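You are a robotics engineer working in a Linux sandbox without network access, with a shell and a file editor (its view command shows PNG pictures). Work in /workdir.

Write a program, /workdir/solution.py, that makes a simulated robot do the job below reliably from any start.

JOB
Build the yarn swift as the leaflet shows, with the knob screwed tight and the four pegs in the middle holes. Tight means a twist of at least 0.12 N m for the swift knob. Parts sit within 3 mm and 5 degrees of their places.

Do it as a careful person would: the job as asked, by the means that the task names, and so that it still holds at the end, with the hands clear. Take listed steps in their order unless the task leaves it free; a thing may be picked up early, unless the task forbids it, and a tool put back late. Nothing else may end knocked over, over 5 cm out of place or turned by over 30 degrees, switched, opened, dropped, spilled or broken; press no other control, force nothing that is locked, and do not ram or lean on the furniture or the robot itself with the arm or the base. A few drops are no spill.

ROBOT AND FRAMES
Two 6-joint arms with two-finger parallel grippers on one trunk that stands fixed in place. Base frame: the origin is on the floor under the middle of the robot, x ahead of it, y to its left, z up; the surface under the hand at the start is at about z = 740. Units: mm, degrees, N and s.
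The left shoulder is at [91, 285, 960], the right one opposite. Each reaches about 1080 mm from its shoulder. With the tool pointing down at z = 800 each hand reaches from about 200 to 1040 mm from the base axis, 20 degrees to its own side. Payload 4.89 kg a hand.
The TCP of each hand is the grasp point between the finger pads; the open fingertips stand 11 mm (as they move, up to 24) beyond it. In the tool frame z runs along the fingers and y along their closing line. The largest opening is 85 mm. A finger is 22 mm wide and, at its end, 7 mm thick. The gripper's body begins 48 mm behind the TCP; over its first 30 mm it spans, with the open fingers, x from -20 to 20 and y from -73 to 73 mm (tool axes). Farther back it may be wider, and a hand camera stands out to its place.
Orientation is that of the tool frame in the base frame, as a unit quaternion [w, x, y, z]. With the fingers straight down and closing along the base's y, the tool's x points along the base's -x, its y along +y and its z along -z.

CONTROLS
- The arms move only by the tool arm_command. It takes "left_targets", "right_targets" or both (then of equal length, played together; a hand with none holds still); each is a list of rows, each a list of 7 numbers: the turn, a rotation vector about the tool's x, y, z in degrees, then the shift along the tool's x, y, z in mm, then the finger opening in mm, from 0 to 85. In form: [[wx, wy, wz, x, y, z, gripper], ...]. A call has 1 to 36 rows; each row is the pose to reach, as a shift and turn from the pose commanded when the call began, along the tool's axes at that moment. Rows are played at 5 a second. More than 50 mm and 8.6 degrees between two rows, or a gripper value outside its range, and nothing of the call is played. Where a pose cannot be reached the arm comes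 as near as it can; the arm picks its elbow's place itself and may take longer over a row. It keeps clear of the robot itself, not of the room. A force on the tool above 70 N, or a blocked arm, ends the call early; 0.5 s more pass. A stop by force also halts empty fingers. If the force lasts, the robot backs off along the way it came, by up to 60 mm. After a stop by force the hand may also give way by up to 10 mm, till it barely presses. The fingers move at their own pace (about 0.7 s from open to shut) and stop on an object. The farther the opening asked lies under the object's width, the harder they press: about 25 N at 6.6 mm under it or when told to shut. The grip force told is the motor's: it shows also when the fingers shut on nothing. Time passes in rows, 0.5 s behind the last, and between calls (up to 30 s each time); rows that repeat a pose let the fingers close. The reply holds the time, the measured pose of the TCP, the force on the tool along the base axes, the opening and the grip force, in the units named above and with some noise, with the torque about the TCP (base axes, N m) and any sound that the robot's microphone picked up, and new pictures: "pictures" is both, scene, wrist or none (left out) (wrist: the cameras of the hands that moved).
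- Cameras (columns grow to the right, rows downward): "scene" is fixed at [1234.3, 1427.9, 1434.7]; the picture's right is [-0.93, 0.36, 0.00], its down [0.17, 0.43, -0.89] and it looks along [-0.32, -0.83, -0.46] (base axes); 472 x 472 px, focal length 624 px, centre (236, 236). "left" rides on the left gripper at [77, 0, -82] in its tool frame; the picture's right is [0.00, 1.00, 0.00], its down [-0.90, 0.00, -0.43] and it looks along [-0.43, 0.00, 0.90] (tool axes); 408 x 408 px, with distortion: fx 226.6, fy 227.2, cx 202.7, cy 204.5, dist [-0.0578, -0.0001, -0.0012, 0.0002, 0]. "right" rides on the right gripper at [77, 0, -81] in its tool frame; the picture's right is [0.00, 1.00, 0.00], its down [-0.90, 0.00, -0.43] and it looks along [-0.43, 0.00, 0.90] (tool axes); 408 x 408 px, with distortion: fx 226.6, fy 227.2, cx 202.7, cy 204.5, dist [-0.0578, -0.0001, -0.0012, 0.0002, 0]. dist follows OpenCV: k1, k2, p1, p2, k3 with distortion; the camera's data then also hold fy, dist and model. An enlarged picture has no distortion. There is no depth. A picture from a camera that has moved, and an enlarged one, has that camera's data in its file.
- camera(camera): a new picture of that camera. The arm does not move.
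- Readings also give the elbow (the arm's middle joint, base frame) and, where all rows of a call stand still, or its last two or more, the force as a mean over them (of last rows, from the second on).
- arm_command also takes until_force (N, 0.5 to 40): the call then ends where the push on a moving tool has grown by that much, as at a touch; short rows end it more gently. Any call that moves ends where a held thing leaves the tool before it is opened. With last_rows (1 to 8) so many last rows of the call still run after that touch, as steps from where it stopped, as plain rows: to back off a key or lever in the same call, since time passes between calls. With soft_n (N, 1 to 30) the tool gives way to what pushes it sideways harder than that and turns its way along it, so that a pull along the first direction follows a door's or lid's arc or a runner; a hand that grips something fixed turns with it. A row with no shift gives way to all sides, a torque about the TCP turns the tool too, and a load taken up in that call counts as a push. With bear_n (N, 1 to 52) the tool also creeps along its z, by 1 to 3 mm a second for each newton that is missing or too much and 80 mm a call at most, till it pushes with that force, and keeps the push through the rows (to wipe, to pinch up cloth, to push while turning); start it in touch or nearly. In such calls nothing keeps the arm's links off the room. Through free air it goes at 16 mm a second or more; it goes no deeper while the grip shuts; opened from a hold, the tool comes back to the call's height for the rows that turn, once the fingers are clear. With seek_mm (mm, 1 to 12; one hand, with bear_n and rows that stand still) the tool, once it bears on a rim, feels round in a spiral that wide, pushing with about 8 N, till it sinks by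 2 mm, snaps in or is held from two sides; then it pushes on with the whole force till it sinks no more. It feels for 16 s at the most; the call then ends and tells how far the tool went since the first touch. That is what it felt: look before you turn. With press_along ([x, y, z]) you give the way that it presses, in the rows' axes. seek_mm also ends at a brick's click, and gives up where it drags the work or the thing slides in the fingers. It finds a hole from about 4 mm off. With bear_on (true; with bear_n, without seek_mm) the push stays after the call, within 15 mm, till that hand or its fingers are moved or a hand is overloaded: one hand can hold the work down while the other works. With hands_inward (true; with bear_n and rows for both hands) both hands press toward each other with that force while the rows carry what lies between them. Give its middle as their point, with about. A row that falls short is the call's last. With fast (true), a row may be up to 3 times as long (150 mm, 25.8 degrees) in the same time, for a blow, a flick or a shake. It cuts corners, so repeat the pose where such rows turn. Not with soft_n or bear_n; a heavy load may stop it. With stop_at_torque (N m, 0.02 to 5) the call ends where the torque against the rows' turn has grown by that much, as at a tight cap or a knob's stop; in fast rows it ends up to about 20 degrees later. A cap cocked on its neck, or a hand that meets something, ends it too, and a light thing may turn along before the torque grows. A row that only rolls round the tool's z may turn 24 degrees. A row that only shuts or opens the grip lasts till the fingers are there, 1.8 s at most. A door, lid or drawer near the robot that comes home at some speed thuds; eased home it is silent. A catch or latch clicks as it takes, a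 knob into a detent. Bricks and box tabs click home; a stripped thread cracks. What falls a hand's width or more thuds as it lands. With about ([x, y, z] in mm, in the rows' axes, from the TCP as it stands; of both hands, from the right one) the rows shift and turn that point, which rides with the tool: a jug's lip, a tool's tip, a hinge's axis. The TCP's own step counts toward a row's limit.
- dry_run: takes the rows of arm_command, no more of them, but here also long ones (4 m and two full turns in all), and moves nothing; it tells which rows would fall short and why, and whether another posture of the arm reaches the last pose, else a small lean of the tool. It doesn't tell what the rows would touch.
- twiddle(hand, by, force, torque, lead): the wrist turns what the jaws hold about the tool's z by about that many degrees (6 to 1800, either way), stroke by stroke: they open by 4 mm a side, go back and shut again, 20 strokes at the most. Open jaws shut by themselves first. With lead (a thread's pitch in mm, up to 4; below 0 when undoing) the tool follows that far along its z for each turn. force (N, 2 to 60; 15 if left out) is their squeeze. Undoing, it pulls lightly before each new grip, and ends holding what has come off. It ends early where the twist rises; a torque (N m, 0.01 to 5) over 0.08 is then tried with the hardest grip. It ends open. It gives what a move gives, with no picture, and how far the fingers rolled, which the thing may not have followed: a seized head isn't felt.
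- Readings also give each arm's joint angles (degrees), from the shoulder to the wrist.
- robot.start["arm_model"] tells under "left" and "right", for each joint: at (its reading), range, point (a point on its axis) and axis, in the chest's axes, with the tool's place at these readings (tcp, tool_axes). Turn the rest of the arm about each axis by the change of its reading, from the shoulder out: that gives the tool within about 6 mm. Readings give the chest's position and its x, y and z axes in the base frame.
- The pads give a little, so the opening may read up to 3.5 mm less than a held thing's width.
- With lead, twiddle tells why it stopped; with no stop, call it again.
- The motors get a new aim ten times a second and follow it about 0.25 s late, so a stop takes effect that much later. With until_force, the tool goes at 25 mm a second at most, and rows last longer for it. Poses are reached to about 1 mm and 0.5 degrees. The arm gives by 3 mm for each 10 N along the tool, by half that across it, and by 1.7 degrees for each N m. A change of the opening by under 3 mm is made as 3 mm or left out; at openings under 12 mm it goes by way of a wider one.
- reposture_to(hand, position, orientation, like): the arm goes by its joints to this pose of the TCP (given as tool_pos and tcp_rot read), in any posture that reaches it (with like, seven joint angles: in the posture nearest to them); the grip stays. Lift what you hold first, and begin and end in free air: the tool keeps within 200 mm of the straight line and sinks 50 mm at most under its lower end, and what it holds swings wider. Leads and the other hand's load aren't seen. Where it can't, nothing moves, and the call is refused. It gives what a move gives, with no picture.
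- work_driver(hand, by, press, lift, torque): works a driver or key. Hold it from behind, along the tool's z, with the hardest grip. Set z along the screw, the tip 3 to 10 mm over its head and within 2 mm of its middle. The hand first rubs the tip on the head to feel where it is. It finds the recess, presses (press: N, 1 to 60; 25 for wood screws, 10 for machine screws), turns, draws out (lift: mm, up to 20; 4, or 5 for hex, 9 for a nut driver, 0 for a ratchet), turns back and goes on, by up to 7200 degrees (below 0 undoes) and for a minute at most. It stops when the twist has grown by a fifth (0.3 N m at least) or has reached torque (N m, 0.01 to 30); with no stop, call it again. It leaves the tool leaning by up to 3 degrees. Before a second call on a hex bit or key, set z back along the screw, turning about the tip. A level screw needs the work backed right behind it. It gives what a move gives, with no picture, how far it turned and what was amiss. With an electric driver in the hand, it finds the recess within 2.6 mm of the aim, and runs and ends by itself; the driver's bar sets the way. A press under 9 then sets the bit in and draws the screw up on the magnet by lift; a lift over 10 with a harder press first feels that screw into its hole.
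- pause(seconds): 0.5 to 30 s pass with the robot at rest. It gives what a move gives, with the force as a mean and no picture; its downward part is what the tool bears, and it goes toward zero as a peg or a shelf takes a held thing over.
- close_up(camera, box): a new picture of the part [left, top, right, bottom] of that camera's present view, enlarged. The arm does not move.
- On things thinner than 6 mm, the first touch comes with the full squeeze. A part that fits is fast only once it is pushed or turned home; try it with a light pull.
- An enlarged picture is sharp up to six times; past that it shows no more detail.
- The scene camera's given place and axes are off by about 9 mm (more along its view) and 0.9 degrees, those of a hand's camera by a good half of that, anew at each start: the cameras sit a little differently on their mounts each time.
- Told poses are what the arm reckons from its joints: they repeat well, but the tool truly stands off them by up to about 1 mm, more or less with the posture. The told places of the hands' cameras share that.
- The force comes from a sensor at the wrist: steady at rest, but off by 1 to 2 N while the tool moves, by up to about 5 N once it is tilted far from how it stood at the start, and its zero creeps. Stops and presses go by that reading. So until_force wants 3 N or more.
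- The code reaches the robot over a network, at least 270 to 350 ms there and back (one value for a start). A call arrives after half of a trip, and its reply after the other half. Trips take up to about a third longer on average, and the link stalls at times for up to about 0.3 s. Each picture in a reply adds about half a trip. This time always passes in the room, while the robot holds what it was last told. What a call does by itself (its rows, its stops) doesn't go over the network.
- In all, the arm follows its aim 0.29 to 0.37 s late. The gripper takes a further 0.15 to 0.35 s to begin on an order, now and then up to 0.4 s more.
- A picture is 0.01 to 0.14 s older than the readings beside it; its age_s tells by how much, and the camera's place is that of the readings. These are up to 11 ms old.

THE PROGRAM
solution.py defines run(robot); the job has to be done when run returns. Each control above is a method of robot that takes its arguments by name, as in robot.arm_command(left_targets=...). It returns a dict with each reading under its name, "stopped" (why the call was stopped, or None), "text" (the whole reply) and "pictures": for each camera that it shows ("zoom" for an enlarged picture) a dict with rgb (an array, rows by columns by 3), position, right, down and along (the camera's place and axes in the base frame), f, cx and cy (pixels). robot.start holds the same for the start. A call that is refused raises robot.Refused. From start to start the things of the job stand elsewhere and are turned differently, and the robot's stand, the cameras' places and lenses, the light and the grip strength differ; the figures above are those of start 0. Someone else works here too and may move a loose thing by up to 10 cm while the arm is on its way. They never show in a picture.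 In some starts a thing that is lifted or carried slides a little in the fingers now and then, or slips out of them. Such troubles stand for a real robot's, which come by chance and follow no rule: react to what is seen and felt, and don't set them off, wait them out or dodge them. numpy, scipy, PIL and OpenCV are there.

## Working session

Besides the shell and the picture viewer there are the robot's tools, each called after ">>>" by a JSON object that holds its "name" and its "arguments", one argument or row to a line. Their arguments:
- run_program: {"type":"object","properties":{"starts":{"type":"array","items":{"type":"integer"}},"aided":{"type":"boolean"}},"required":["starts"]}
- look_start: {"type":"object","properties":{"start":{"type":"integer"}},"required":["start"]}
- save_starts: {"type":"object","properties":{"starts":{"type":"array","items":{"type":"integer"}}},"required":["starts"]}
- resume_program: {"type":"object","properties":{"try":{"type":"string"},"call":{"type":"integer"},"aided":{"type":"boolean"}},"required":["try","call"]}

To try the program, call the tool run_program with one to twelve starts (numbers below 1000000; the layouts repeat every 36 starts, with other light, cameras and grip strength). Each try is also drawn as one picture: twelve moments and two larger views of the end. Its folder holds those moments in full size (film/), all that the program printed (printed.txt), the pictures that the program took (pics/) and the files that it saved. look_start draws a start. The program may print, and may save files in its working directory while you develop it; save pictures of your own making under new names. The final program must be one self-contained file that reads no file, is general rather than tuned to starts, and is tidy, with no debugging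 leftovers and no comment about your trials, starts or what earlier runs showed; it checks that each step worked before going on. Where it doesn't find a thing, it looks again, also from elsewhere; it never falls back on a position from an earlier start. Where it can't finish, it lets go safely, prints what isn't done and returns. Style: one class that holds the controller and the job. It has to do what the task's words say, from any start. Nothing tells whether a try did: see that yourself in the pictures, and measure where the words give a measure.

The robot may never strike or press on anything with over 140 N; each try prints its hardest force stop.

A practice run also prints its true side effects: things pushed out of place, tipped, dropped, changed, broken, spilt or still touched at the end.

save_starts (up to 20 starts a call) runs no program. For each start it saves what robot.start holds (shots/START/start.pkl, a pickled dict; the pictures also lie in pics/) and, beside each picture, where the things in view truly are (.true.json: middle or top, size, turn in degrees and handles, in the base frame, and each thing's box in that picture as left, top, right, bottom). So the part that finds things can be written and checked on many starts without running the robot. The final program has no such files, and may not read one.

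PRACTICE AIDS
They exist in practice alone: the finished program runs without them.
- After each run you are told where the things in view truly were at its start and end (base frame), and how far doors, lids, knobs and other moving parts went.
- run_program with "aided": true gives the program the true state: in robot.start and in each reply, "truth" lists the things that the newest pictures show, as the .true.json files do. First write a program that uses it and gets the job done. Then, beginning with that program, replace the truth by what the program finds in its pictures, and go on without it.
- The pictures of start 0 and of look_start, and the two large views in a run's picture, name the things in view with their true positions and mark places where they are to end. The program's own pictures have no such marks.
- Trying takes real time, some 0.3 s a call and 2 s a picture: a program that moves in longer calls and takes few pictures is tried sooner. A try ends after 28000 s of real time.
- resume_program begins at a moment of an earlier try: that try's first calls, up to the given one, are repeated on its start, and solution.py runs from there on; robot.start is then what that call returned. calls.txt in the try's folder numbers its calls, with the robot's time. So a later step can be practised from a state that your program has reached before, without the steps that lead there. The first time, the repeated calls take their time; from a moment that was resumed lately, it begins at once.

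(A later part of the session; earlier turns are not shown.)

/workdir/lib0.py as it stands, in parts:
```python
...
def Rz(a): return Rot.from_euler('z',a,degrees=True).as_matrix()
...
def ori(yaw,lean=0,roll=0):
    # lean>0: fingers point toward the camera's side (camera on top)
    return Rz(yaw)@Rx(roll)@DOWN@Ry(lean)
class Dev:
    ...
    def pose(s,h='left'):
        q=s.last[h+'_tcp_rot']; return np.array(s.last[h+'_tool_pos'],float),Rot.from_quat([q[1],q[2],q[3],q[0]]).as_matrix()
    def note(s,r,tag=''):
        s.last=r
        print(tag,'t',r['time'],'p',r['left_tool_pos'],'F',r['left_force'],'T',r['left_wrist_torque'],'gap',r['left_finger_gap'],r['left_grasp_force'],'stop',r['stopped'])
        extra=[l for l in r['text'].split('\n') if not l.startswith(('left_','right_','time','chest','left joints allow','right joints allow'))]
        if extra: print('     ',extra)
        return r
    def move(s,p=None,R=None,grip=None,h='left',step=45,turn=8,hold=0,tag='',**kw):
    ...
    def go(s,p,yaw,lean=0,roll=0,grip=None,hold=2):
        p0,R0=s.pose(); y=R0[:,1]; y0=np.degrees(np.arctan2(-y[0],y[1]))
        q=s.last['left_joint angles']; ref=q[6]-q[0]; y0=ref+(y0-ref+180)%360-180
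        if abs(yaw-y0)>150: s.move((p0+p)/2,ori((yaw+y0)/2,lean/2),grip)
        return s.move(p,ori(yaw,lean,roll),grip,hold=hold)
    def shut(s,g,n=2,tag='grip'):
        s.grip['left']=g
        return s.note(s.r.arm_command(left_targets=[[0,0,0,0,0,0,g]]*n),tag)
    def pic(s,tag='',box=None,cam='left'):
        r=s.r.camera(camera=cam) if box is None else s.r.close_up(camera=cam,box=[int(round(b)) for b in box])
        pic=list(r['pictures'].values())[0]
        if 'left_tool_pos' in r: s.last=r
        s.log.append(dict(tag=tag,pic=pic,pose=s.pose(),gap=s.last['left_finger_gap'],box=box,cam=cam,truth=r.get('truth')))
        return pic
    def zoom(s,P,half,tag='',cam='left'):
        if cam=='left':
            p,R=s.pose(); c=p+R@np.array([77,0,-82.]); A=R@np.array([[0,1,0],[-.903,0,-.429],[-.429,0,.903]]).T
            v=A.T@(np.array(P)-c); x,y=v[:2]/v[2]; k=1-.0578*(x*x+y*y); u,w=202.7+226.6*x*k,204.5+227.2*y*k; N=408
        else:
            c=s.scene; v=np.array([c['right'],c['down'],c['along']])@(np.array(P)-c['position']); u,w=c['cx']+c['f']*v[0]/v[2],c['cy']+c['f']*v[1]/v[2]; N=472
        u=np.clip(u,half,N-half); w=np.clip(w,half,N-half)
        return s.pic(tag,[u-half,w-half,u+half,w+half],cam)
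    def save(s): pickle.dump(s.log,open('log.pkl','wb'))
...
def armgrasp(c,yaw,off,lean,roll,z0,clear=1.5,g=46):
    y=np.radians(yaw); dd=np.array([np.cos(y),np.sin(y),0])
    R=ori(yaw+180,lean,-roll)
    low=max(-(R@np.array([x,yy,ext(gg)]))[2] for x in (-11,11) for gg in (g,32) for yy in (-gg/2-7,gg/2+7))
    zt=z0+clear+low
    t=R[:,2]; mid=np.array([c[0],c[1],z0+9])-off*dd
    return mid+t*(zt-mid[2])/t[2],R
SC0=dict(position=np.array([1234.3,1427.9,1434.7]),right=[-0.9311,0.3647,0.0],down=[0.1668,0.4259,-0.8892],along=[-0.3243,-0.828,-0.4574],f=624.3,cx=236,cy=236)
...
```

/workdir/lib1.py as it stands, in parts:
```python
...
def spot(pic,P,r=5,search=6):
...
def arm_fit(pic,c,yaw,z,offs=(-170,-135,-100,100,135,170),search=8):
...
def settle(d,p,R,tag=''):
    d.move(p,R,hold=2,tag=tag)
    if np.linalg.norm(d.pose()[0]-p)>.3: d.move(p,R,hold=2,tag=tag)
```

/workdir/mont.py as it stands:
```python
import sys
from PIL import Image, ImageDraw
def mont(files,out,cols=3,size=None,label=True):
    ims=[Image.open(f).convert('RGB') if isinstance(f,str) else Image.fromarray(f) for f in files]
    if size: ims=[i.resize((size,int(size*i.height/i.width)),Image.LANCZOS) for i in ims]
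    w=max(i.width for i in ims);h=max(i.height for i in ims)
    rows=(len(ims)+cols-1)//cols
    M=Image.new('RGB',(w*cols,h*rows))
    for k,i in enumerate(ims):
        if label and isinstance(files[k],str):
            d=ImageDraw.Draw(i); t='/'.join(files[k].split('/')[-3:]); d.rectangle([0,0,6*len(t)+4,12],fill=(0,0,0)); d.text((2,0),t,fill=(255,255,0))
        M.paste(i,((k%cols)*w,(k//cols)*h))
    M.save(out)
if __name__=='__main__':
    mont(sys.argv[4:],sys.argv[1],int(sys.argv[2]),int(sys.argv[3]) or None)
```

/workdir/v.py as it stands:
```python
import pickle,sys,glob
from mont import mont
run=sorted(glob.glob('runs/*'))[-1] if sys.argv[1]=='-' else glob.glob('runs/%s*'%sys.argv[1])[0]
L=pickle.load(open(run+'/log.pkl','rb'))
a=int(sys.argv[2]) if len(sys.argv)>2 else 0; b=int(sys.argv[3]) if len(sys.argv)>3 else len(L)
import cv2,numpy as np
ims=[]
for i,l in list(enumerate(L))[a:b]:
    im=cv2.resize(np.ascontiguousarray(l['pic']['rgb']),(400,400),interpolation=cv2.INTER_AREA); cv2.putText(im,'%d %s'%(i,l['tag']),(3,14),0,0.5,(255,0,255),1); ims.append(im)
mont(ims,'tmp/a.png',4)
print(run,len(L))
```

>>> {"name": "resume_program", "arguments": {
  "try": "005_start0",
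  "call": 45,
  "aided": true
}}

```text
start 0: the program ran to its end; ended at 101 s after 25 calls; force stops 0; side effects: none; picture: runs/009_start0/film.png
truly, at the start (base frame, mm): swift base middle [832.0, 268.0, 780.0], turned -156.0 degrees; nylon bush middle [548.0, 175.0, 767.0], turned -131.0 degrees; swift arm middle [1105.0, 527.0, 758.0], turned -60.0 degrees; swift arm middle [1047.0, 493.0, 758.0], turned -60.0 degrees; brass collar middle [505.0, 125.0, 764.0], turned -131.0 degrees; swift peg middle [606.0, 135.0, 810.0], turned -131.0 degrees; swift peg middle [610.0, 70.0, 810.0], turned -131.0 degrees; swift peg middle [546.0, 65.0, 810.0], turned -131.0 degrees; swift peg middle [550.0, 1.0, 810.0], turned -131.0 degrees; swift knob middle [466.0, 79.0, 771.0], turned -131.0 degrees; swift peg board middle [550.0, 92.0, 750.0], turned -131.0 degrees
truly, at the end (base frame, mm): 
 t 71.9 p [900.4, 559.9, 999.2] F [-0.8, 1.4, -0.3] T [-0.2, -0.1, -0.03] gap 85.2 0.1 stop None
  arm [1017.5  556.8] -56.93 [-170 -135 -100  100  135  170] [-0.2  0.6 -0.2  0.2 -0.1  0.3  0.  -0.2  0.1 -0.4  0.4 -0.3]
  arm [1017.6  556.7] -56.92 [-170 -135 -100  100  135  170] [-0.2  0.4 -0.2  0.2 -0.2  0.4  0.1 -0.3  0.1 -0.3  0.4 -0.3]
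  arm [901.7 444.7] -60.29 [-170 -135 -100  100  135  170] [-0.3  0.3 -0.2  0.5 -0.1  0.4  0.3 -0.3  0.1 -0.4  0.2 -0.5]
  arm [901.7 444.7] -60.28 [-170 -135 -100  100  135  170] [-0.3  0.3 -0.3  0.5 -0.   0.3  0.3 -0.2  0.3 -0.4  0.  -0.4]
 t 74.8 p [972.6, 625.7, 828.7] F [-1.5, 0.2, 0.1] T [-0.02, -0.18, 0.06] gap 46.4 0.0 stop None
at t 77.1 p [989.1, 600.1, 776.0] F [-1.9, 0.3, 0.4] T [-0.02, -0.2, 0.08] gap 46.4 0.0 stop None
at t 78.6 p [989.0, 600.3, 776.0] F [-1.9, 0.1, 0.6] T [0.02, -0.18, 0.09] gap 46.4 0.1 stop None
grip t 80.8 p [989.5, 601.3, 775.8] F [-1.8, 0.0, 0.3] T [-0.04, -0.26, 0.12] gap 32.0 24.9 stop None
inhand [32.01243605  0.86914496 49.69893507] truth 0
lift t 82.7 p [989.1, 601.0, 886.1] F [-1.4, 1.7, -1.1] T [-0.14, -0.11, 0.0] gap 32.0 24.9 stop None
 t 86.4 p [785.5, 291.4, 888.7] F [-1.3, 1.2, -2.3] T [-0.18, -0.13, -0.08] gap 32.0 24.9 stop None
above t 87.9 p [786.0, 291.6, 857.1] F [-1.8, 1.1, -1.7] T [-0.14, -0.18, -0.04] gap 32.0 24.5 stop None
above t 89.5 p [785.3, 292.1, 856.6] F [-2.1, 0.9, -1.4] T [-0.11, -0.21, -0.03] gap 32.0 24.9 stop None
down t 92.9 p [785.5, 291.9, 846.5] F [-2.4, 0.2, -1.7] T [-0.01, -0.24, 0.05] gap 32.0 25.0 stop stopped in row 6 (left hand): the force on the tool changed by as much as was asked; the commanded pose now lies on the row's line, as far along as the tool got
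      ["stopped in row 6 (left hand): the force on the tool changed by as much as was asked; the commanded pose now lies on the row's line, as far along as the tool got"]
bottom z [832.54232711 268.53447908 819.35948576]
grip t 95.8 p [785.4, 291.7, 846.2] F [-2.4, 0.2, -0.6] T [-0.06, -0.33, 0.04] gap 50.4 0.0 stop None
 t 97.1 p [757.2, 303.7, 898.5] F [-2.2, 0.1, 0.0] T [0.0, -0.27, 0.01] gap 50.4 0.1 stop None
 t 99.5 p [803.1, 268.6, 1000.3] F [-2.1, 0.6, -0.2] T [-0.11, -0.28, -0.02] gap 85.2 0.0 stop None
  arm [833.  268.3] -27.39 [-135 -100  100  135] [-0.   0.8 -0.7 -0.5  0.7  0.5  0.  -0.8]
```

```bash
cd /workdir && python3 v.py -
```

```text
runs/009_start0 12
```

View /workdir/tmp/a.png

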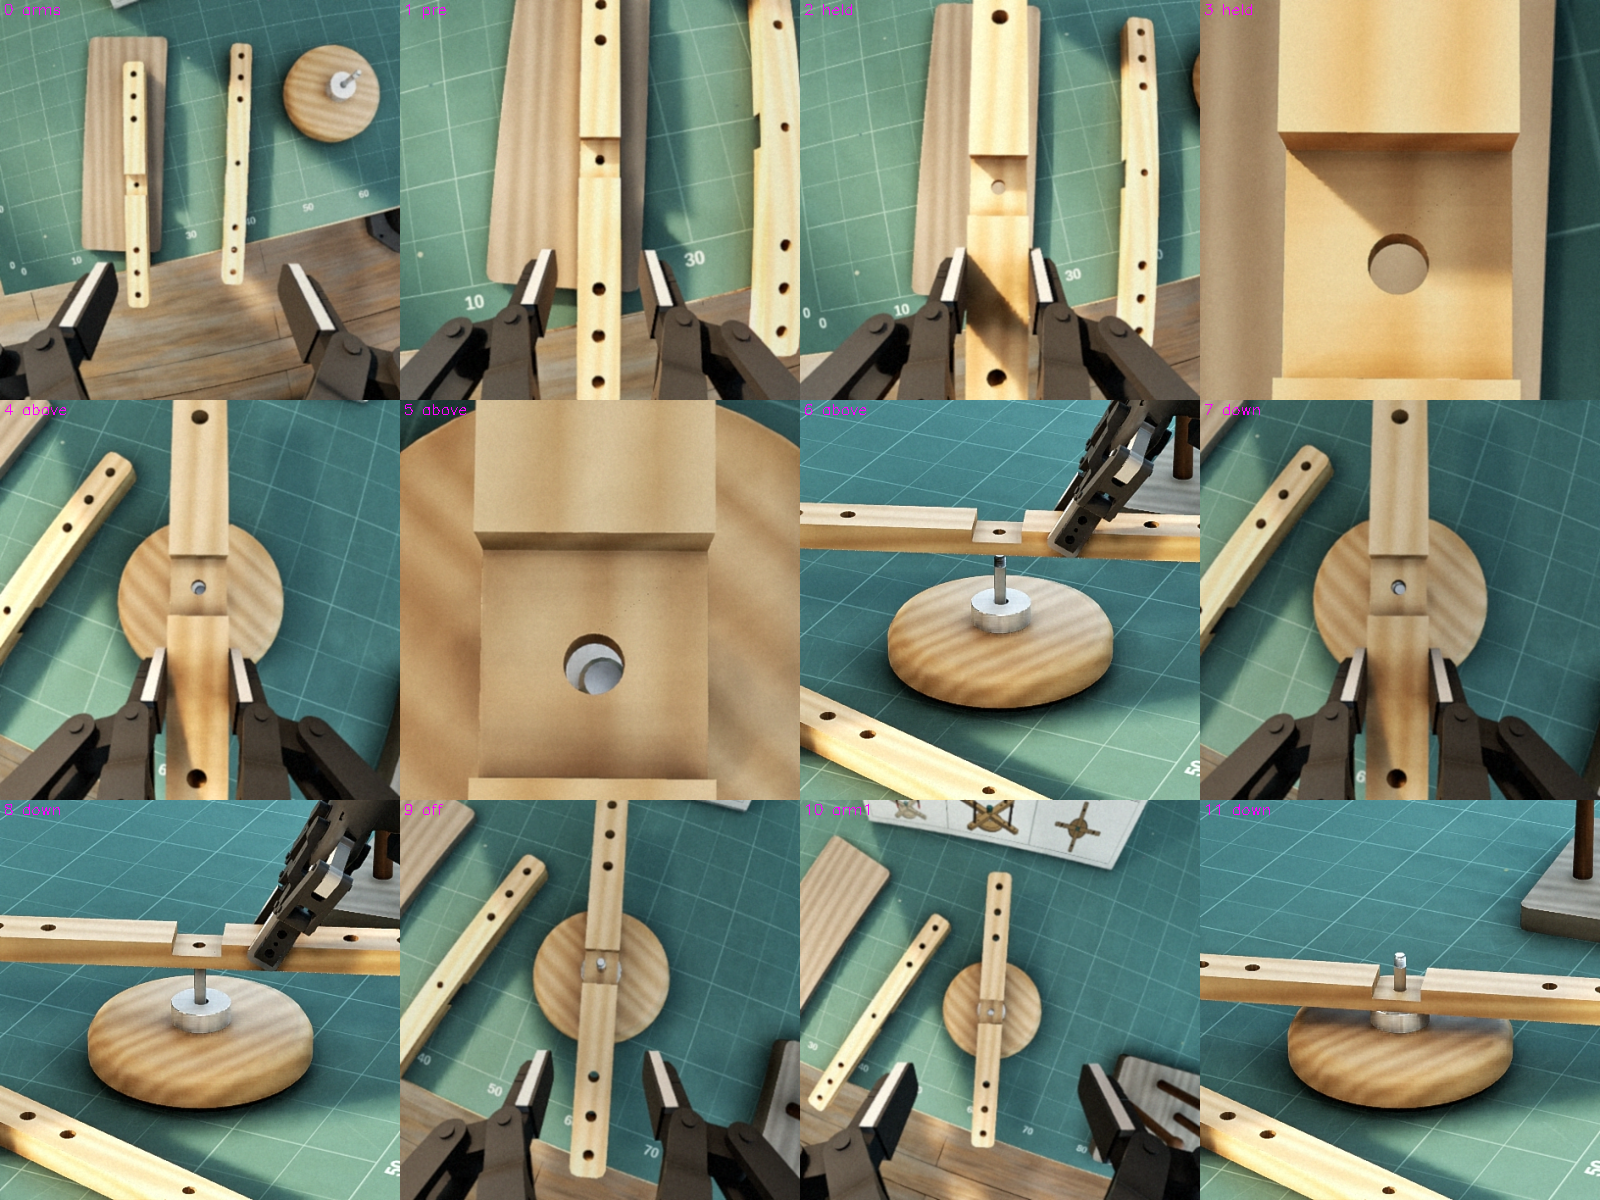

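```bash
cd /workdir && cat > exp.py <<'E'
def run(robot):
    d=Dev(robot); d.scene=SC0
    try:
        p=d.pic('arm1'); c,y1=arm_fit(p,SP,-27,804,search=5)
        c,y=np.array([901.7,444.7]),-60.28
        g,R=armgrasp(c,y,42,30,0,740)
        d.move(g-100*R[:,2],R,46,hold=2); settle(d,g,R,'at'); d.shut(20,3)
        p0,R0=d.pose(); inhand=R0.T@(np.r_[c,740]-p0); print('inhand',inhand); inhand[1]=0
        d.move(p0+[0,0,120],R,hold=2,tag='lift'); d.pic('held'); d.zoom(np.r_[c,758+120],50,'held')
        R2=Rz(y1-90-y)@R
        tgt=np.r_[SP,820]-R2@inhand
        d.move(tgt+[0,0,40],R2); settle(d,tgt,R2,'above'); d.pic('above'); d.zoom(np.r_[SP,838],50,'above'); d.zoom(np.r_[SP,800],60,'above','scene')
        d.move(tgt-[0,0,45],R2,step=3,until_force=5,tag='down'); print('bottom z',d.pose()[0]+d.pose()[1]@inhand)
        d.pic('down'); d.zoom(np.r_[SP,800],60,'down','scene')
        d.shut(50,3); d.move(d.pose()[0]-60*R2[:,2],R2); d.pic('off'); d.zoom(np.r_[SP,800],60,'down','scene')
        d.go(np.r_[SP-[30,0],1000],60,25,grip=85); p=d.pic('arm2')
        c,y=arm_fit(p,SP,y1,804,search=5);c,y=arm_fit(p,SP,y1+90,804,search=5)
    finally: d.save()
E
cat lib0.py lib1.py exp.py > solution.py; tail -n 2 runs/009_start0/calls.txt
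```

```text
69 99.8 s camera
70 100.3 s close_up
```

>>> {"name": "resume_program", "arguments": {
  "try": "009_start0",
  "call": 70
}}

```text
start 0: the program ran to its end; ended at 131 s after 23 calls; force stops 0; side effects: none; picture: runs/010_start0/film.png
truly, at the start (base frame, mm): swift base middle [832.0, 268.0, 780.0], turned -156.0 degrees; nylon bush middle [548.0, 175.0, 767.0], turned -131.0 degrees; swift arm middle [1105.0, 527.0, 758.0], turned -60.0 degrees; swift arm middle [1047.0, 493.0, 758.0], turned -60.0 degrees; brass collar middle [505.0, 125.0, 764.0], turned -131.0 degrees; swift peg middle [606.0, 135.0, 810.0], turned -131.0 degrees; swift peg middle [610.0, 70.0, 810.0], turned -131.0 degrees; swift peg middle [546.0, 65.0, 810.0], turned -131.0 degrees; swift peg middle [550.0, 1.0, 810.0], turned -131.0 degrees; swift knob middle [466.0, 79.0, 771.0], turned -131.0 degrees; swift peg board middle [550.0, 92.0, 750.0], turned -131.0 degrees
truly, at the end (base frame, mm): swift base middle [832.0, 268.0, 780.0], turned -156.0 degrees; nylon bush middle [832.0, 268.0, 779.0], turned -132.0 degrees; swift arm middle [832.0, 268.0, 795.0], turned -28.0 degrees; swift arm middle [832.0, 268.0, 795.0], turned -119.0 degrees; brass collar middle [505.0, 125.0, 764.0], turned -131.0 degrees; swift peg middle [606.0, 135.0, 810.0], turned -131.0 degrees; swift peg middle [610.0, 70.0, 810.0], turned -131.0 degrees; swift peg middle [546.0, 65.0, 810.0], turned -131.0 degrees; swift peg middle [550.0, 1.0, 810.0], turned -131.0 degrees; swift knob middle [466.0, 79.0, 771.0], turned -131.0 degrees; swift peg board middle [550.0, 92.0, 750.0], turned -131.0 degrees; yarn swift leaflet middle [1165.0, 102.0, 873.0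], turned -127.0 degrees; swift arm board middle [1075.0, 511.0, 745.0], turned -150.0 degrees
  arm [832.5 268.1] -28.23 [-170 -135 -100  100  135  170] [-0.3  0.2 -0.4  0.1 -0.3  0.2  0.3 -0.2  0.4 -0.1  0.3 -0.2]
 t 103.7 p [852.0, 534.1, 854.1] F [-1.6, 1.1, -0.5] T [-0.14, -0.23, 0.04] gap 46.4 0.0 stop None
at t 105.6 p [875.3, 490.3, 767.2] F [-1.5, 0.9, -0.5] T [-0.12, -0.19, 0.05] gap 46.4 0.0 stop None
at t 107.2 p [876.2, 489.8, 767.0] F [-1.6, 1.1, 0.6] T [-0.1, -0.14, 0.05] gap 46.4 0.1 stop None
grip t 109.1 p [876.2, 489.9, 767.0] F [-1.7, 1.4, 1.0] T [-0.09, -0.13, 0.05] gap 32.0 25.2 stop None
inhand [31.62421342  0.19991884 49.21543617]
lift t 111.0 p [876.0, 490.3, 887.3] F [-2.1, 0.6, -1.8] T [-0.04, -0.23, 0.09] gap 32.0 24.8 stop None
 t 114.7 p [858.4, 313.7, 887.1] F [0.8, 0.9, -0.7] T [-0.02, 0.04, -0.03] gap 32.0 24.9 stop None
above t 116.4 p [856.7, 314.6, 846.4] F [0.5, 1.3, -0.6] T [-0.02, -0.01, 0.01] gap 32.0 25.2 stop None
above t 118.0 p [856.9, 314.6, 846.6] F [0.1, 1.3, -0.7] T [-0.04, -0.03, 0.06] gap 32.0 24.7 stop None
down t 123.0 p [857.3, 314.3, 812.9] F [0.2, 0.6, 1.7] T [0.06, 0.0, 0.01] gap 32.0 24.4 stop stopped in row 14 (left hand): the force on the tool changed by as much as was asked; the commanded pose now lies on the row's line, as far along as the tool got
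      ["stopped in row 14 (left hand): the force on the tool changed by as much as was asked; the commanded pose now lies on the row's line, as far along as the tool got"]
bottom z [832.583327   268.488057   786.20539406]
grip t 126.1 p [857.4, 314.3, 812.8] F [0.1, 0.2, 0.8] T [0.06, -0.02, 0.03] gap 50.4 0.2 stop None
 t 127.5 p [871.2, 341.1, 864.9] F [0.5, 0.3, 0.0] T [0.0, 0.07, 0.0] gap 50.4 0.1 stop None
 t 130.6 p [802.0, 268.1, 999.7] F [0.7, 0.8, 0.8] T [-0.02, 0.05, -0.01] gap 85.2 0.0 stop None
  arm [832.  268.4] -28.35 [-170 -135 -100  100  135  170] [-0.4  0.1 -0.2  0.1 -0.2  0.2  0.1 -0.2  0.3 -0.2  0.3 -0. ]
  arm [831.9 268.4] 61.46 [-170 -135 -100  100  135  170] [-0.2 -0.5 -0.1 -0.3 -0.1 -0.2  0.1  0.3  0.2  0.2  0.2  0.4]
```

```bash
cd /workdir && python3 v.py -; tail -n 2 runs/010_start0/calls.txt
```

```text
runs/010_start0 11
92 130.6 s arm_command
93 130.9 s camera
```

View /workdir/tmp/a.png

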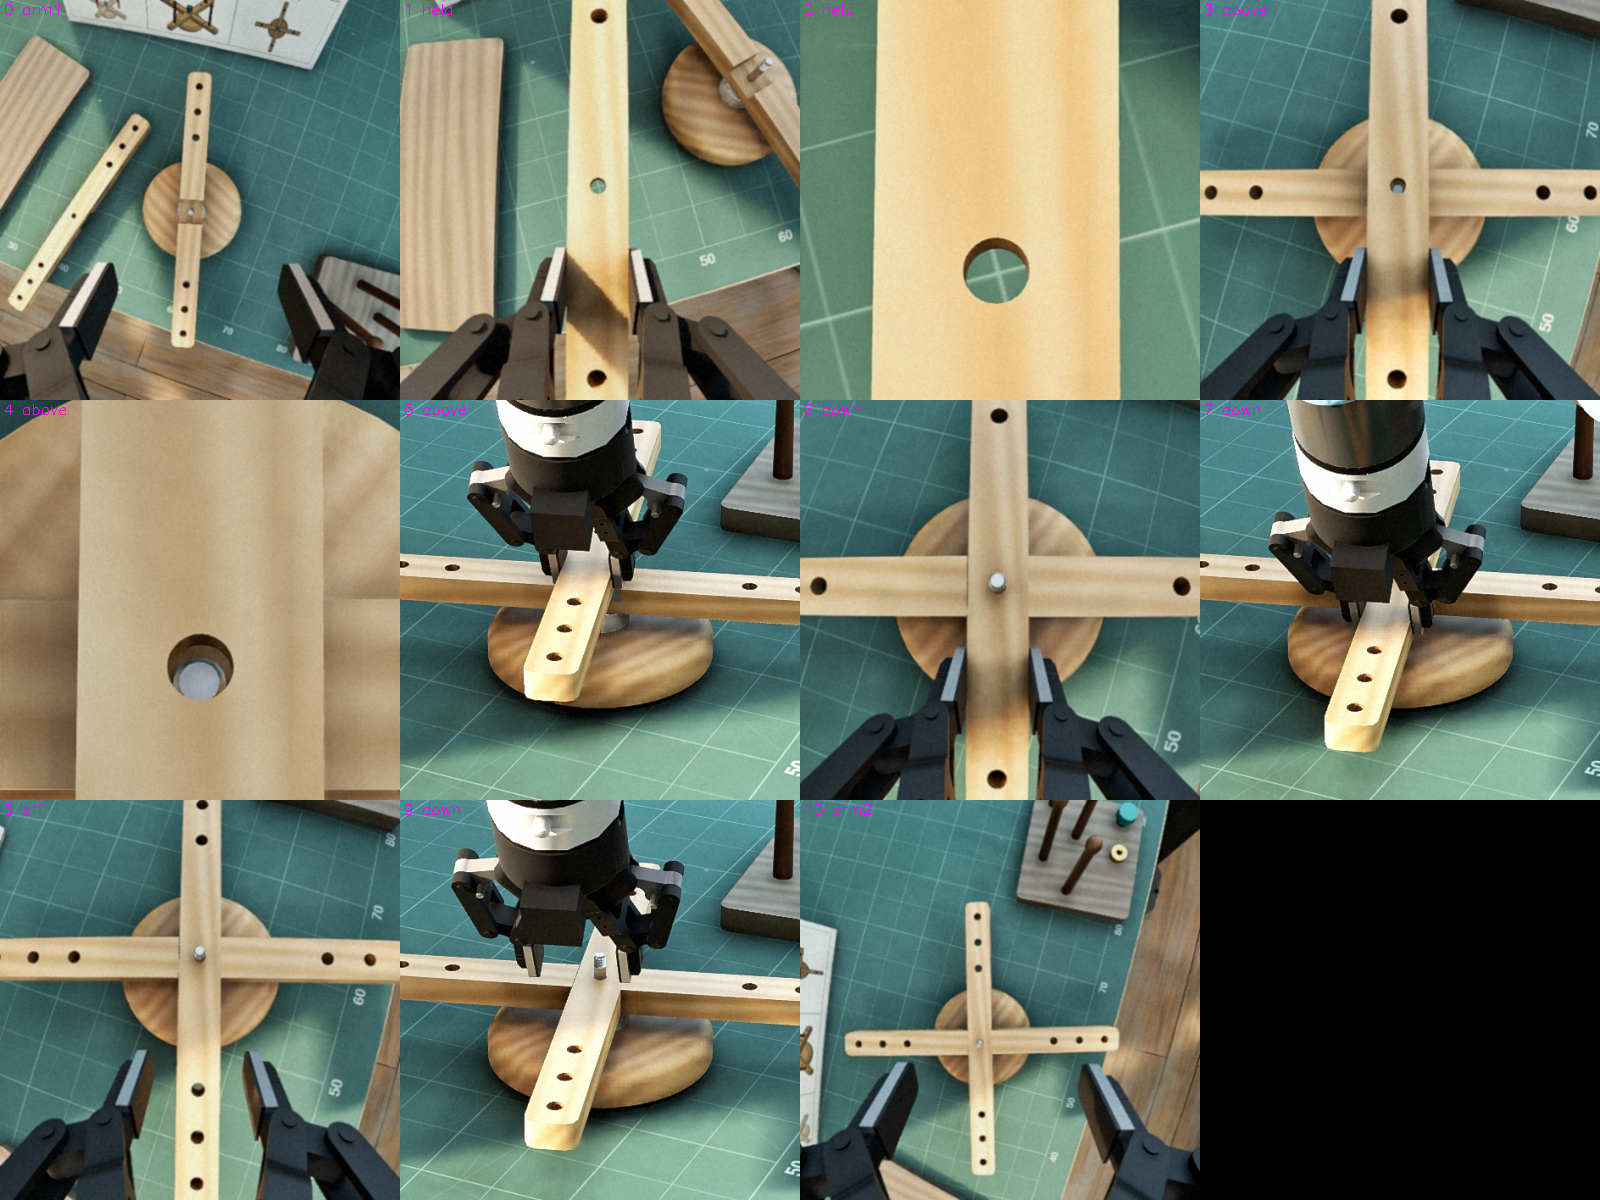

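```bash
cd /workdir && cat > exp.py <<'E'
def run(robot):
    d=Dev(robot); d.scene=SC0
    try:
        R=ori(-41)
        for name,c,top,rr,tz,op,h in (('collar',[505,125],769,4.6,785,44,804),('knob',[466,79],782,16,790,50,813)):
            d.go(np.r_[c,940],-41,0,grip=op); d.move(np.r_[c,830],R,hold=2); p=d.zoom(np.r_[c,top],50,name)
            if name=='collar': c=spot(p,np.r_[c,top],rr,3)[0][:2]; print(c)
            settle(d,np.r_[c,tz],R); d.shut(10,3); p0,R0=d.pose(); inhand=R0.T@(np.r_[c,760]-p0); print(inhand); inhand[1]=0
            d.move(np.r_[c,930],R); d.pic('held'); d.zoom(d.pose()[0]+[0,0,top-tz],60,'held')
            tgt=np.r_[SP,824]-R@inhand
            d.move(np.r_[SP,930],R); settle(d,tgt,R,'above'); d.pic('above'); d.zoom(np.r_[SP,815],40,'above','scene')
            d.move(tgt-[0,0,26],R,step=2,until_force=5,tag='down'); print('bottom z',d.pose()[0]+d.pose()[1]@inhand)
            d.zoom(np.r_[SP,815],40,'down','scene')
            if name=='collar':
                d.shut(op,2); d.move(np.r_[SP,900],R); d.zoom(np.r_[SP,815],40,'off'); d.move(np.r_[SP,950],R)
        d.note(robot.twiddle(hand='left',by=1800,lead=1.25,torque=.2),'twiddle'); d.grip['left']=50
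        d.zoom(np.r_[SP,815],40,'down','scene')
    finally: d.save()
E
cat lib0.py lib1.py exp.py > solution.py
```

```text
(no output)
```

>>> {"name": "resume_program", "arguments": {
  "try": "010_start0",
  "call": 93
}}

```text
start 0: the program ran to its end; ended at 248 s after 38 calls; force stops 0; side effects: none; picture: runs/011_start0/film.png
truly, at the start (base frame, mm): swift base middle [832.0, 268.0, 780.0], turned -156.0 degrees; nylon bush middle [548.0, 175.0, 767.0], turned -131.0 degrees; swift arm middle [1105.0, 527.0, 758.0], turned -60.0 degrees; swift arm middle [1047.0, 493.0, 758.0], turned -60.0 degrees; brass collar middle [505.0, 125.0, 764.0], turned -131.0 degrees; swift peg middle [606.0, 135.0, 810.0], turned -131.0 degrees; swift peg middle [610.0, 70.0, 810.0], turned -131.0 degrees; swift peg middle [546.0, 65.0, 810.0], turned -131.0 degrees; swift peg middle [550.0, 1.0, 810.0], turned -131.0 degrees; swift knob middle [466.0, 79.0, 771.0], turned -131.0 degrees; swift peg board middle [550.0, 92.0, 750.0], turned -131.0 degrees
truly, at the end (base frame, mm): swift base middle [832.0, 268.0, 780.0], turned -156.0 degrees; nylon bush middle [832.0, 268.0, 779.0], turned -132.0 degrees; swift arm middle [832.0, 268.0, 795.0], turned -28.0 degrees; swift arm middle [832.0, 268.0, 795.0], turned -119.0 degrees; brass collar middle [832.0, 268.0, 808.0], turned -124.0 degrees; swift peg middle [606.0, 135.0, 810.0], turned -131.0 degrees; swift peg middle [610.0, 70.0, 810.0], turned -131.0 degrees; swift peg middle [546.0, 65.0, 810.0], turned -131.0 degrees; swift peg middle [550.0, 1.0, 810.0], turned -131.0 degrees; swift knob middle [832.0, 268.0, 828.0], turned -61.0 degrees; swift peg board middle [550.0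, 92.0, 750.0], turned -131.0 degrees; swift arm board middle [1075.0, 511.0, 745.0], turned -150.0 degrees; yarn swift leaflet middle [1165.0, 102.0, 873.0], turned -127.0 degrees
 0.3, -0.5] T [-0.06, 0.02, 0.0] gap 25.6 24.3 stop None
above t 151.1 p [832.8, 268.6, 848.5] F [-0.3, -0.2, -0.6] T [0.01, -0.01, 0.0] gap 25.6 24.9 stop None
down t 153.9 p [831.9, 269.1, 844.0] F [0.4, -0.4, -0.4] T [0.04, 0.04, -0.01] gap 25.6 24.8 stop stopped in row 5 (left hand): the force on the tool changed by as much as was asked; the commanded pose now lies on the row's line, as far along as the tool got
      ["stopped in row 5 (left hand): the force on the tool changed by as much as was asked; the commanded pose now lies on the row's line, as far along as the tool got"]
bottom z [832.12142064 268.90676017 819.50001999]
grip t 156.2 p [832.8, 269.0, 844.3] F [-0.4, -0.2, 0.0] T [0.02, -0.05, -0.01] gap 44.0 0.0 stop None
 t 157.6 p [832.2, 267.8, 899.7] F [-0.4, 0.0, -0.9] T [0.02, -0.07, -0.01] gap 43.6 0.1 stop None
 t 159.3 p [832.8, 269.4, 950.1] F [-0.2, 0.2, -0.9] T [-0.01, -0.03, -0.02] gap 43.6 0.1 stop None
 t 162.7 p [466.1, 78.4, 941.2] F [0.1, 0.1, 0.1] T [-0.02, 0.02, 0.0] gap 49.6 0.0 stop None
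 t 164.6 p [464.9, 79.1, 829.9] F [-0.4, -0.3, -0.4] T [0.05, -0.04, 0.01] gap 49.6 0.0 stop None
 t 166.6 p [466.5, 79.2, 790.6] F [0.1, -0.1, 0.6] T [0.02, 0.02, -0.01] gap 49.6 0.0 stop None
 t 168.2 p [466.0, 78.2, 789.5] F [0.2, -0.1, 0.4] T [0.02, 0.02, 0.0] gap 49.6 0.1 stop None
grip t 170.3 p [466.0, 78.2, 789.7] F [-0.2, 0.1, 0.8] T [-0.02, -0.01, 0.0] gap 32.0 24.9 stop None
[ 0.54689092  0.65837578 29.69844191]
 t 172.1 p [466.2, 79.5, 930.6] F [-0.8, 0.0, -0.5] T [-0.02, -0.11, -0.02] gap 32.0 24.9 stop None
 t 175.9 p [832.6, 269.1, 929.1] F [-0.6, -0.3, -0.4] T [0.04, -0.09, 0.0] gap 32.0 24.9 stop None
above t 177.7 p [832.7, 268.2, 853.4] F [0.0, -0.3, -0.1] T [0.04, 0.0, -0.01] gap 32.0 25.4 stop None
above t 179.2 p [832.7, 268.2, 853.4] F [0.4, 0.2, -0.6] T [-0.02, 0.07, -0.01] gap 32.0 24.8 stop None
down t 181.8 p [832.5, 268.1, 849.9] F [-0.7, -0.2, 0.0] T [0.01, -0.09, 0.02] gap 32.0 24.6 stop stopped in row 4 (left hand): the force on the tool changed by as much as was asked; the commanded pose now lies on the row's line, as far along as the tool got
      ["stopped in row 4 (left hand): the force on the tool changed by as much as was asked; the commanded pose now lies on the row's line, as far along as the tool got"]
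bottom z [832.08477695 268.45592063 820.20155809]
twiddle t 247.8 p [831.6, 268.6, 847.4] F [0.2, -0.1, -0.8] T [-0.01, 0.0, 0.0] gap 46.8 0.0 stop None
      ['fingers rolled: 1010.0', 'strokes: 7']
```

```bash
cd /workdir && python3 v.py -; tail -n 4 runs/011_start0/calls.txt
```

```text
runs/011_start0 14
128 181.8 s arm_command
129 182.1 s close_up
130 247.8 s twiddle
131 248.2 s close_up
```

View /workdir/tmp/a.png

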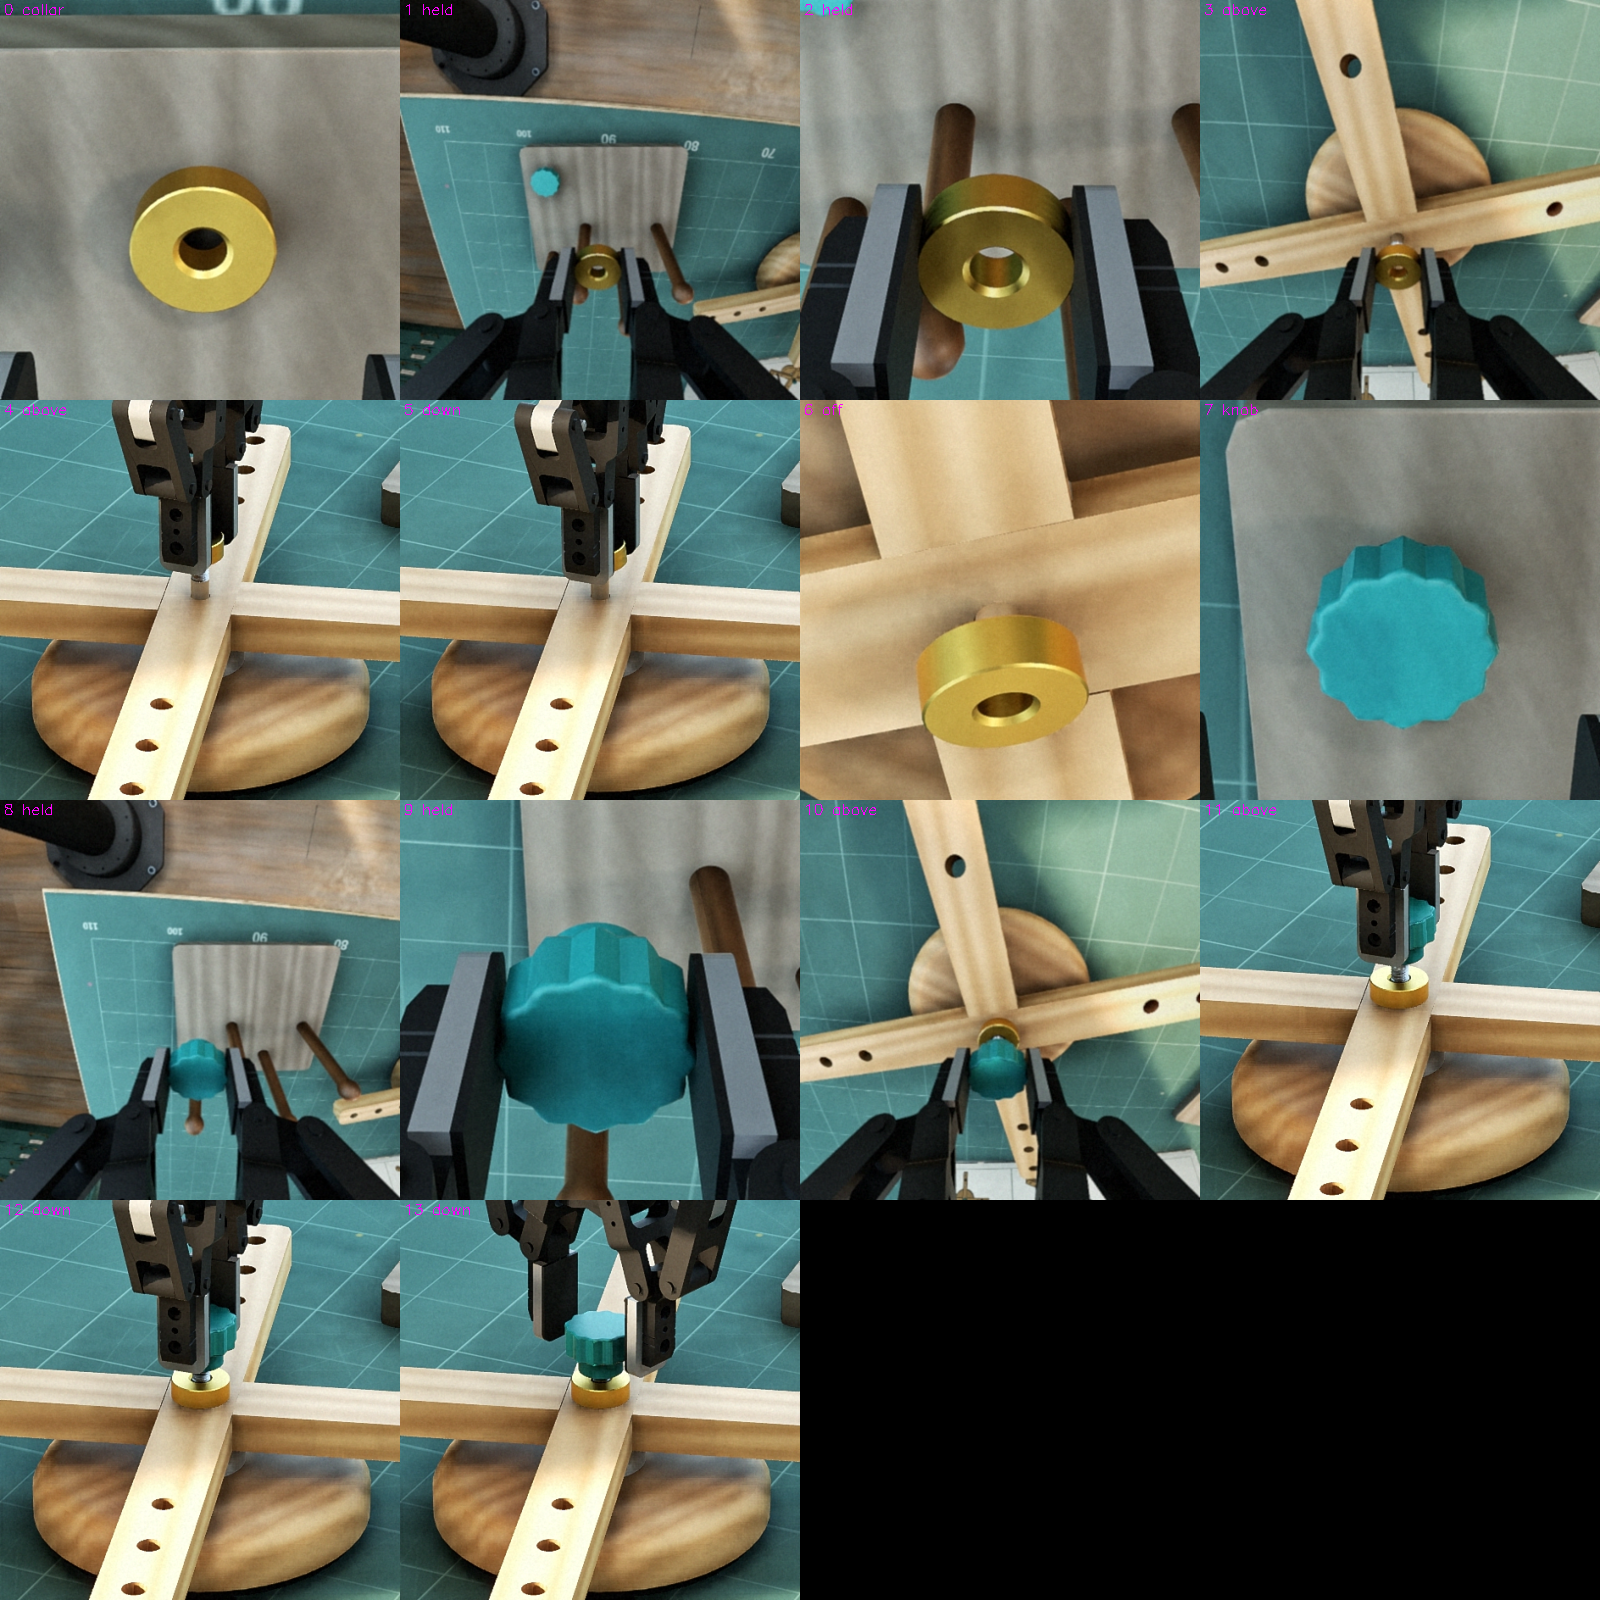

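```bash
cd /workdir && head -n 14 runs/011_start0/printed.txt | cut -c1-150; cat > exp.py <<'E'
def run(robot):
    d=Dev(robot); d.scene=SC0
    try:
        for k in range(3):
            r=d.note(robot.twiddle(hand='left',by=1800,lead=1.25,torque=.2),'twiddle'); d.grip['left']=50
            d.zoom(np.r_[SP,815],40,'down','scene')
            if k==0: print({k:v for k,v in r.items() if k not in('text','pictures') and not k.startswith('right')})
            if r['stopped'] or 'twist' in r['text'] or 'tight' in r['text']: break
        d.move(d.pose()[0]+[0,0,80])
        for k in range(6):
            d.last=robot.arm_command(left_targets=[[0,0,0,0,0,0,50]]*2); print(d.last['left_tool_pos'],end=' ')
        print()
        for k in range(4):
            d.last=robot.pause(seconds=1); print(d.last['left_tool_pos'],end=' ')
        print()
        for k in range(8):
            d.last=robot.arm_command(left_targets=[[0,0,0,0,0,1,50]]*2); print(d.last['left_tool_pos'],end=' ')
        print()
        for k in range(8):
            d.last=robot.arm_command(left_targets=[[0,0,0,0,0,(-1)**k*10,50]]*4); print(d.last['left_tool_pos'],end=' ')
    finally: d.save()
E
cat lib0.py lib1.py exp.py > solution.py
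```

```text
 t 135.0 p [505.1, 125.8, 938.4] F [0.0, 0.1, 0.2] T [0.0, 0.01, -0.01] gap 44.4 0.0 stop None
 t 136.9 p [505.2, 124.8, 829.9] F [0.0, -1.1, 0.2] T [0.16, -0.01, 0.01] gap 44.4 0.0 stop None
[504.   126.25]
 t 138.9 p [503.7, 125.9, 785.7] F [-0.5, -0.1, 0.3] T [0.03, -0.07, -0.01] gap 44.4 0.2 stop None
 t 140.5 p [503.9, 126.7, 784.5] F [0.0, 0.0, -0.2] T [0.01, -0.01, 0.0] gap 44.4 0.2 stop None
grip t 142.6 p [503.9, 126.7, 784.5] F [-0.5, -0.5, -0.3] T [0.07, -0.07, 0.0] gap 26.0 25.3 stop None
[-0.29388558 -0.35652632 24.49998001]
 t 144.3 p [504.1, 125.9, 930.5] F [-0.1, 0.5, -0.4] T [-0.07, -0.02, 0.0] gap 25.6 24.8 stop None
 t 147.8 p [833.2, 268.1, 929.8] F [-0.6, 0.3, -0.5] T [-0.06, -0.07, -0.01] gap 25.6 25.2 stop None
above t 149.5 p [831.9, 268.9, 847.8] F [0.0, 0.3, -0.5] T [-0.06, 0.02, 0.0] gap 25.6 24.3 stop None
above t 151.1 p [832.8, 268.6, 848.5] F [-0.3, -0.2, -0.6] T [0.01, -0.01, 0.0] gap 25.6 24.9 stop None
down t 153.9 p [831.9, 269.1, 844.0] F [0.4, -0.4, -0.4] T [0.04, 0.04, -0.01] gap 25.6 24.8 stop stopped in row 5 (left hand): the force on the tool 
      ["stopped in row 5 (left hand): the force on the tool changed by as much as was asked; the commanded pose now lies on the row's line, as far alo
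bottom z [832.12142064 268.90676017 819.50001999]
```

>>> {"name": "resume_program", "arguments": {
  "try": "011_start0",
  "call": 131
}}

```text
start 0: the program ran to its end; ended at 380 s after 31 calls; force stops 0; side effects: none; picture: runs/012_start0/film.png
truly, at the start (base frame, mm): swift base middle [832.0, 268.0, 780.0], turned -156.0 degrees; nylon bush middle [548.0, 175.0, 767.0], turned -131.0 degrees; swift arm middle [1105.0, 527.0, 758.0], turned -60.0 degrees; swift arm middle [1047.0, 493.0, 758.0], turned -60.0 degrees; brass collar middle [505.0, 125.0, 764.0], turned -131.0 degrees; swift peg middle [606.0, 135.0, 810.0], turned -131.0 degrees; swift peg middle [610.0, 70.0, 810.0], turned -131.0 degrees; swift peg middle [546.0, 65.0, 810.0], turned -131.0 degrees; swift peg middle [550.0, 1.0, 810.0], turned -131.0 degrees; swift knob middle [466.0, 79.0, 771.0], turned -131.0 degrees; swift peg board middle [550.0, 92.0, 750.0], turned -131.0 degrees
truly, at the end (base frame, mm): swift base middle [832.0, 268.0, 780.0], turned -156.0 degrees; nylon bush middle [833.0, 268.0, 779.0], turned -132.0 degrees; swift arm middle [832.0, 268.0, 795.0], turned -28.0 degrees; swift arm middle [832.0, 268.0, 795.0], turned -119.0 degrees; brass collar middle [832.0, 268.0, 808.0], turned -115.0 degrees; swift peg middle [606.0, 135.0, 810.0], turned -131.0 degrees; swift peg middle [610.0, 70.0, 810.0], turned -131.0 degrees; swift peg middle [546.0, 65.0, 810.0], turned -131.0 degrees; swift peg middle [550.0, 1.0, 810.0], turned -131.0 degrees; swift knob middle [832.0, 268.0, 825.0], turned 111.0 degrees; swift peg board middle [550.0, 92.0, 750.0], turned -131.0 degrees; yarn swift leaflet middle [1165.0, 102.0, 873.0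], turned -127.0 degrees; swift arm board middle [1075.0, 511.0, 745.0], turned -150.0 degrees
twiddle t 315.8 p [832.1, 268.2, 843.0] F [0.4, -0.6, -0.3] T [0.07, 0.06, 0.02] gap 46.8 0.1 stop None
      ['fingers rolled: 900.0', 'strokes: 6']
{'stopped': None, 'time': 315.8, 'left_tool_pos': [832.1, 268.2, 843.0], 'left_tcp_rot': [0.0, 0.97, 0.244, 0.0], 'left_force': [0.4, -0.6, -0.3], 'left_mean force': [0.2, -0.6, -0.44], 'left_wrist_torque': [0.07, 0.06, 0.02], 'left_finger_gap': 46.8, 'left_grasp_force': 0.1, 'left_joint angles': [1.3, 48.2, 0.0, 65.5, 113.8, 89.9, -150.5], 'left_elbow': [376.9, 406.0, 1243.0], 'chest position': [-0.0, 0.1, 959.9], 'chest axes': [[1.0, 0.0, 0.0], [0.0, 1.0, 0.0], [0.0, 0.0, 1.0]], 'fingers rolled': 900.0, 'strokes': 6}
twiddle t 338.3 p [832.3, 268.2, 842.7] F [0.1, -0.1, 0.0] T [0.02, 0.03, -0.02] gap 46.8 0.0 stop the twist at the wrist rose to the torque asked for
      ['fingers rolled: 9.0', 'strokes: 2', 'stopped: the twist at the wrist rose to the torque asked for']
 t 340.2 p [832.5, 268.3, 923.7] F [0.0, -0.3, -0.6] T [0.03, -0.02, -0.02] gap 50.0 0.1 stop None
[832.5, 268.2, 923.2] [832.6, 268.2, 923.3] [832.6, 268.2, 923.3] [832.6, 268.2, 923.2] [832.6, 268.2, 923.3] [832.6, 268.2, 923.2] 
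[832.6, 268.2, 923.3] [832.6, 268.2, 923.3] [832.6, 268.2, 923.3] [832.6, 268.2, 923.3] 
[832.6, 267.9, 922.0] [832.5, 268.2, 920.8] [832.6, 268.3, 919.9] [832.6, 268.0, 918.9] [832.4, 268.1, 918.0] [832.6, 268.1, 917.2] [832.5, 268.2, 916.1] [832.4, 268.1, 914.8] 
[832.5, 268.2, 905.4] [832.5, 268.1, 914.9] [832.8, 268.1, 905.2] [832.7, 268.3, 915.3] [832.7, 268.2, 904.7] [832.5, 268.1, 915.4] [832.6, 268.2, 904.8] [832.4, 268.3, 914.8]
```

```bash
cd /workdir && tail -n 1 runs/012_start0/calls.txt; cat > exp.py <<'E'
def run(robot):
    d=Dev(robot); d.scene=SC0
    try:
        d.go(np.array([830,268,960.]),-41,0,grip=50); d.shut(50); p,R=d.pose()
        def do(name,v,n,hold=0,g=50,**kw):
            nonlocal p
            v=np.array(v,float); rows=[[0,0,0,*map(float,R.T@v*k/n),g] for k in list(range(1,n+1))+[n]*hold]
            d.last=robot.arm_command(left_targets=rows,**kw); p=p+v; print(name,(d.pose()[0]-p).round(1),end='; ')
        for k in range(3):
            do('big',[100*(-1)**k,0,0],3,2); do('0',[0,0,0],2); do('grip',[0,0,0],2,g=40); do('.5',[.5,0,0],1,1); do('0',[0,0,0],2); do('3',[0,0,3],1,1);do('3',[0,0,-3],1,1);print()
            do('26',[0,0,-26],13,0,until_force=5); do('0',[0,0,0],2); do('26',[0,0,26],13,0,until_force=5); do('8',[0,0,8],4,0,until_force=5); do('8',[0,0,-8],4,0,until_force=5);do('8',[0,0,8],4,0,until_force=5); do('8',[0,0,-8],4,0,until_force=5); print()
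        c=np.array([606,135.]); R=ori(-41)
        d.go(np.r_[c,960],-41,0,grip=40); d.move(np.r_[c,900],R,hold=2); d.pic('peg'); p=d.zoom(np.r_[c,865],50,'peg')
        settle(d,np.r_[c,872],R); d.shut(5,3); d.pic('held')
        d.move(np.r_[c,880],R,step=2,hold=2); d.move(np.r_[c,1010],R,hold=2); d.pic('held'); d.zoom(np.r_[c,885],34,'tip'); d.zoom(np.r_[c,1000],60,'ball'); d.zoom(np.r_[c,940],60,'held','scene'); d.zoom(np.r_[c,890],40,'held','scene')
    finally: d.save()
E
cat lib0.py lib1.py exp.py > solution.py
```

```text
162 379.9 s arm_command
```

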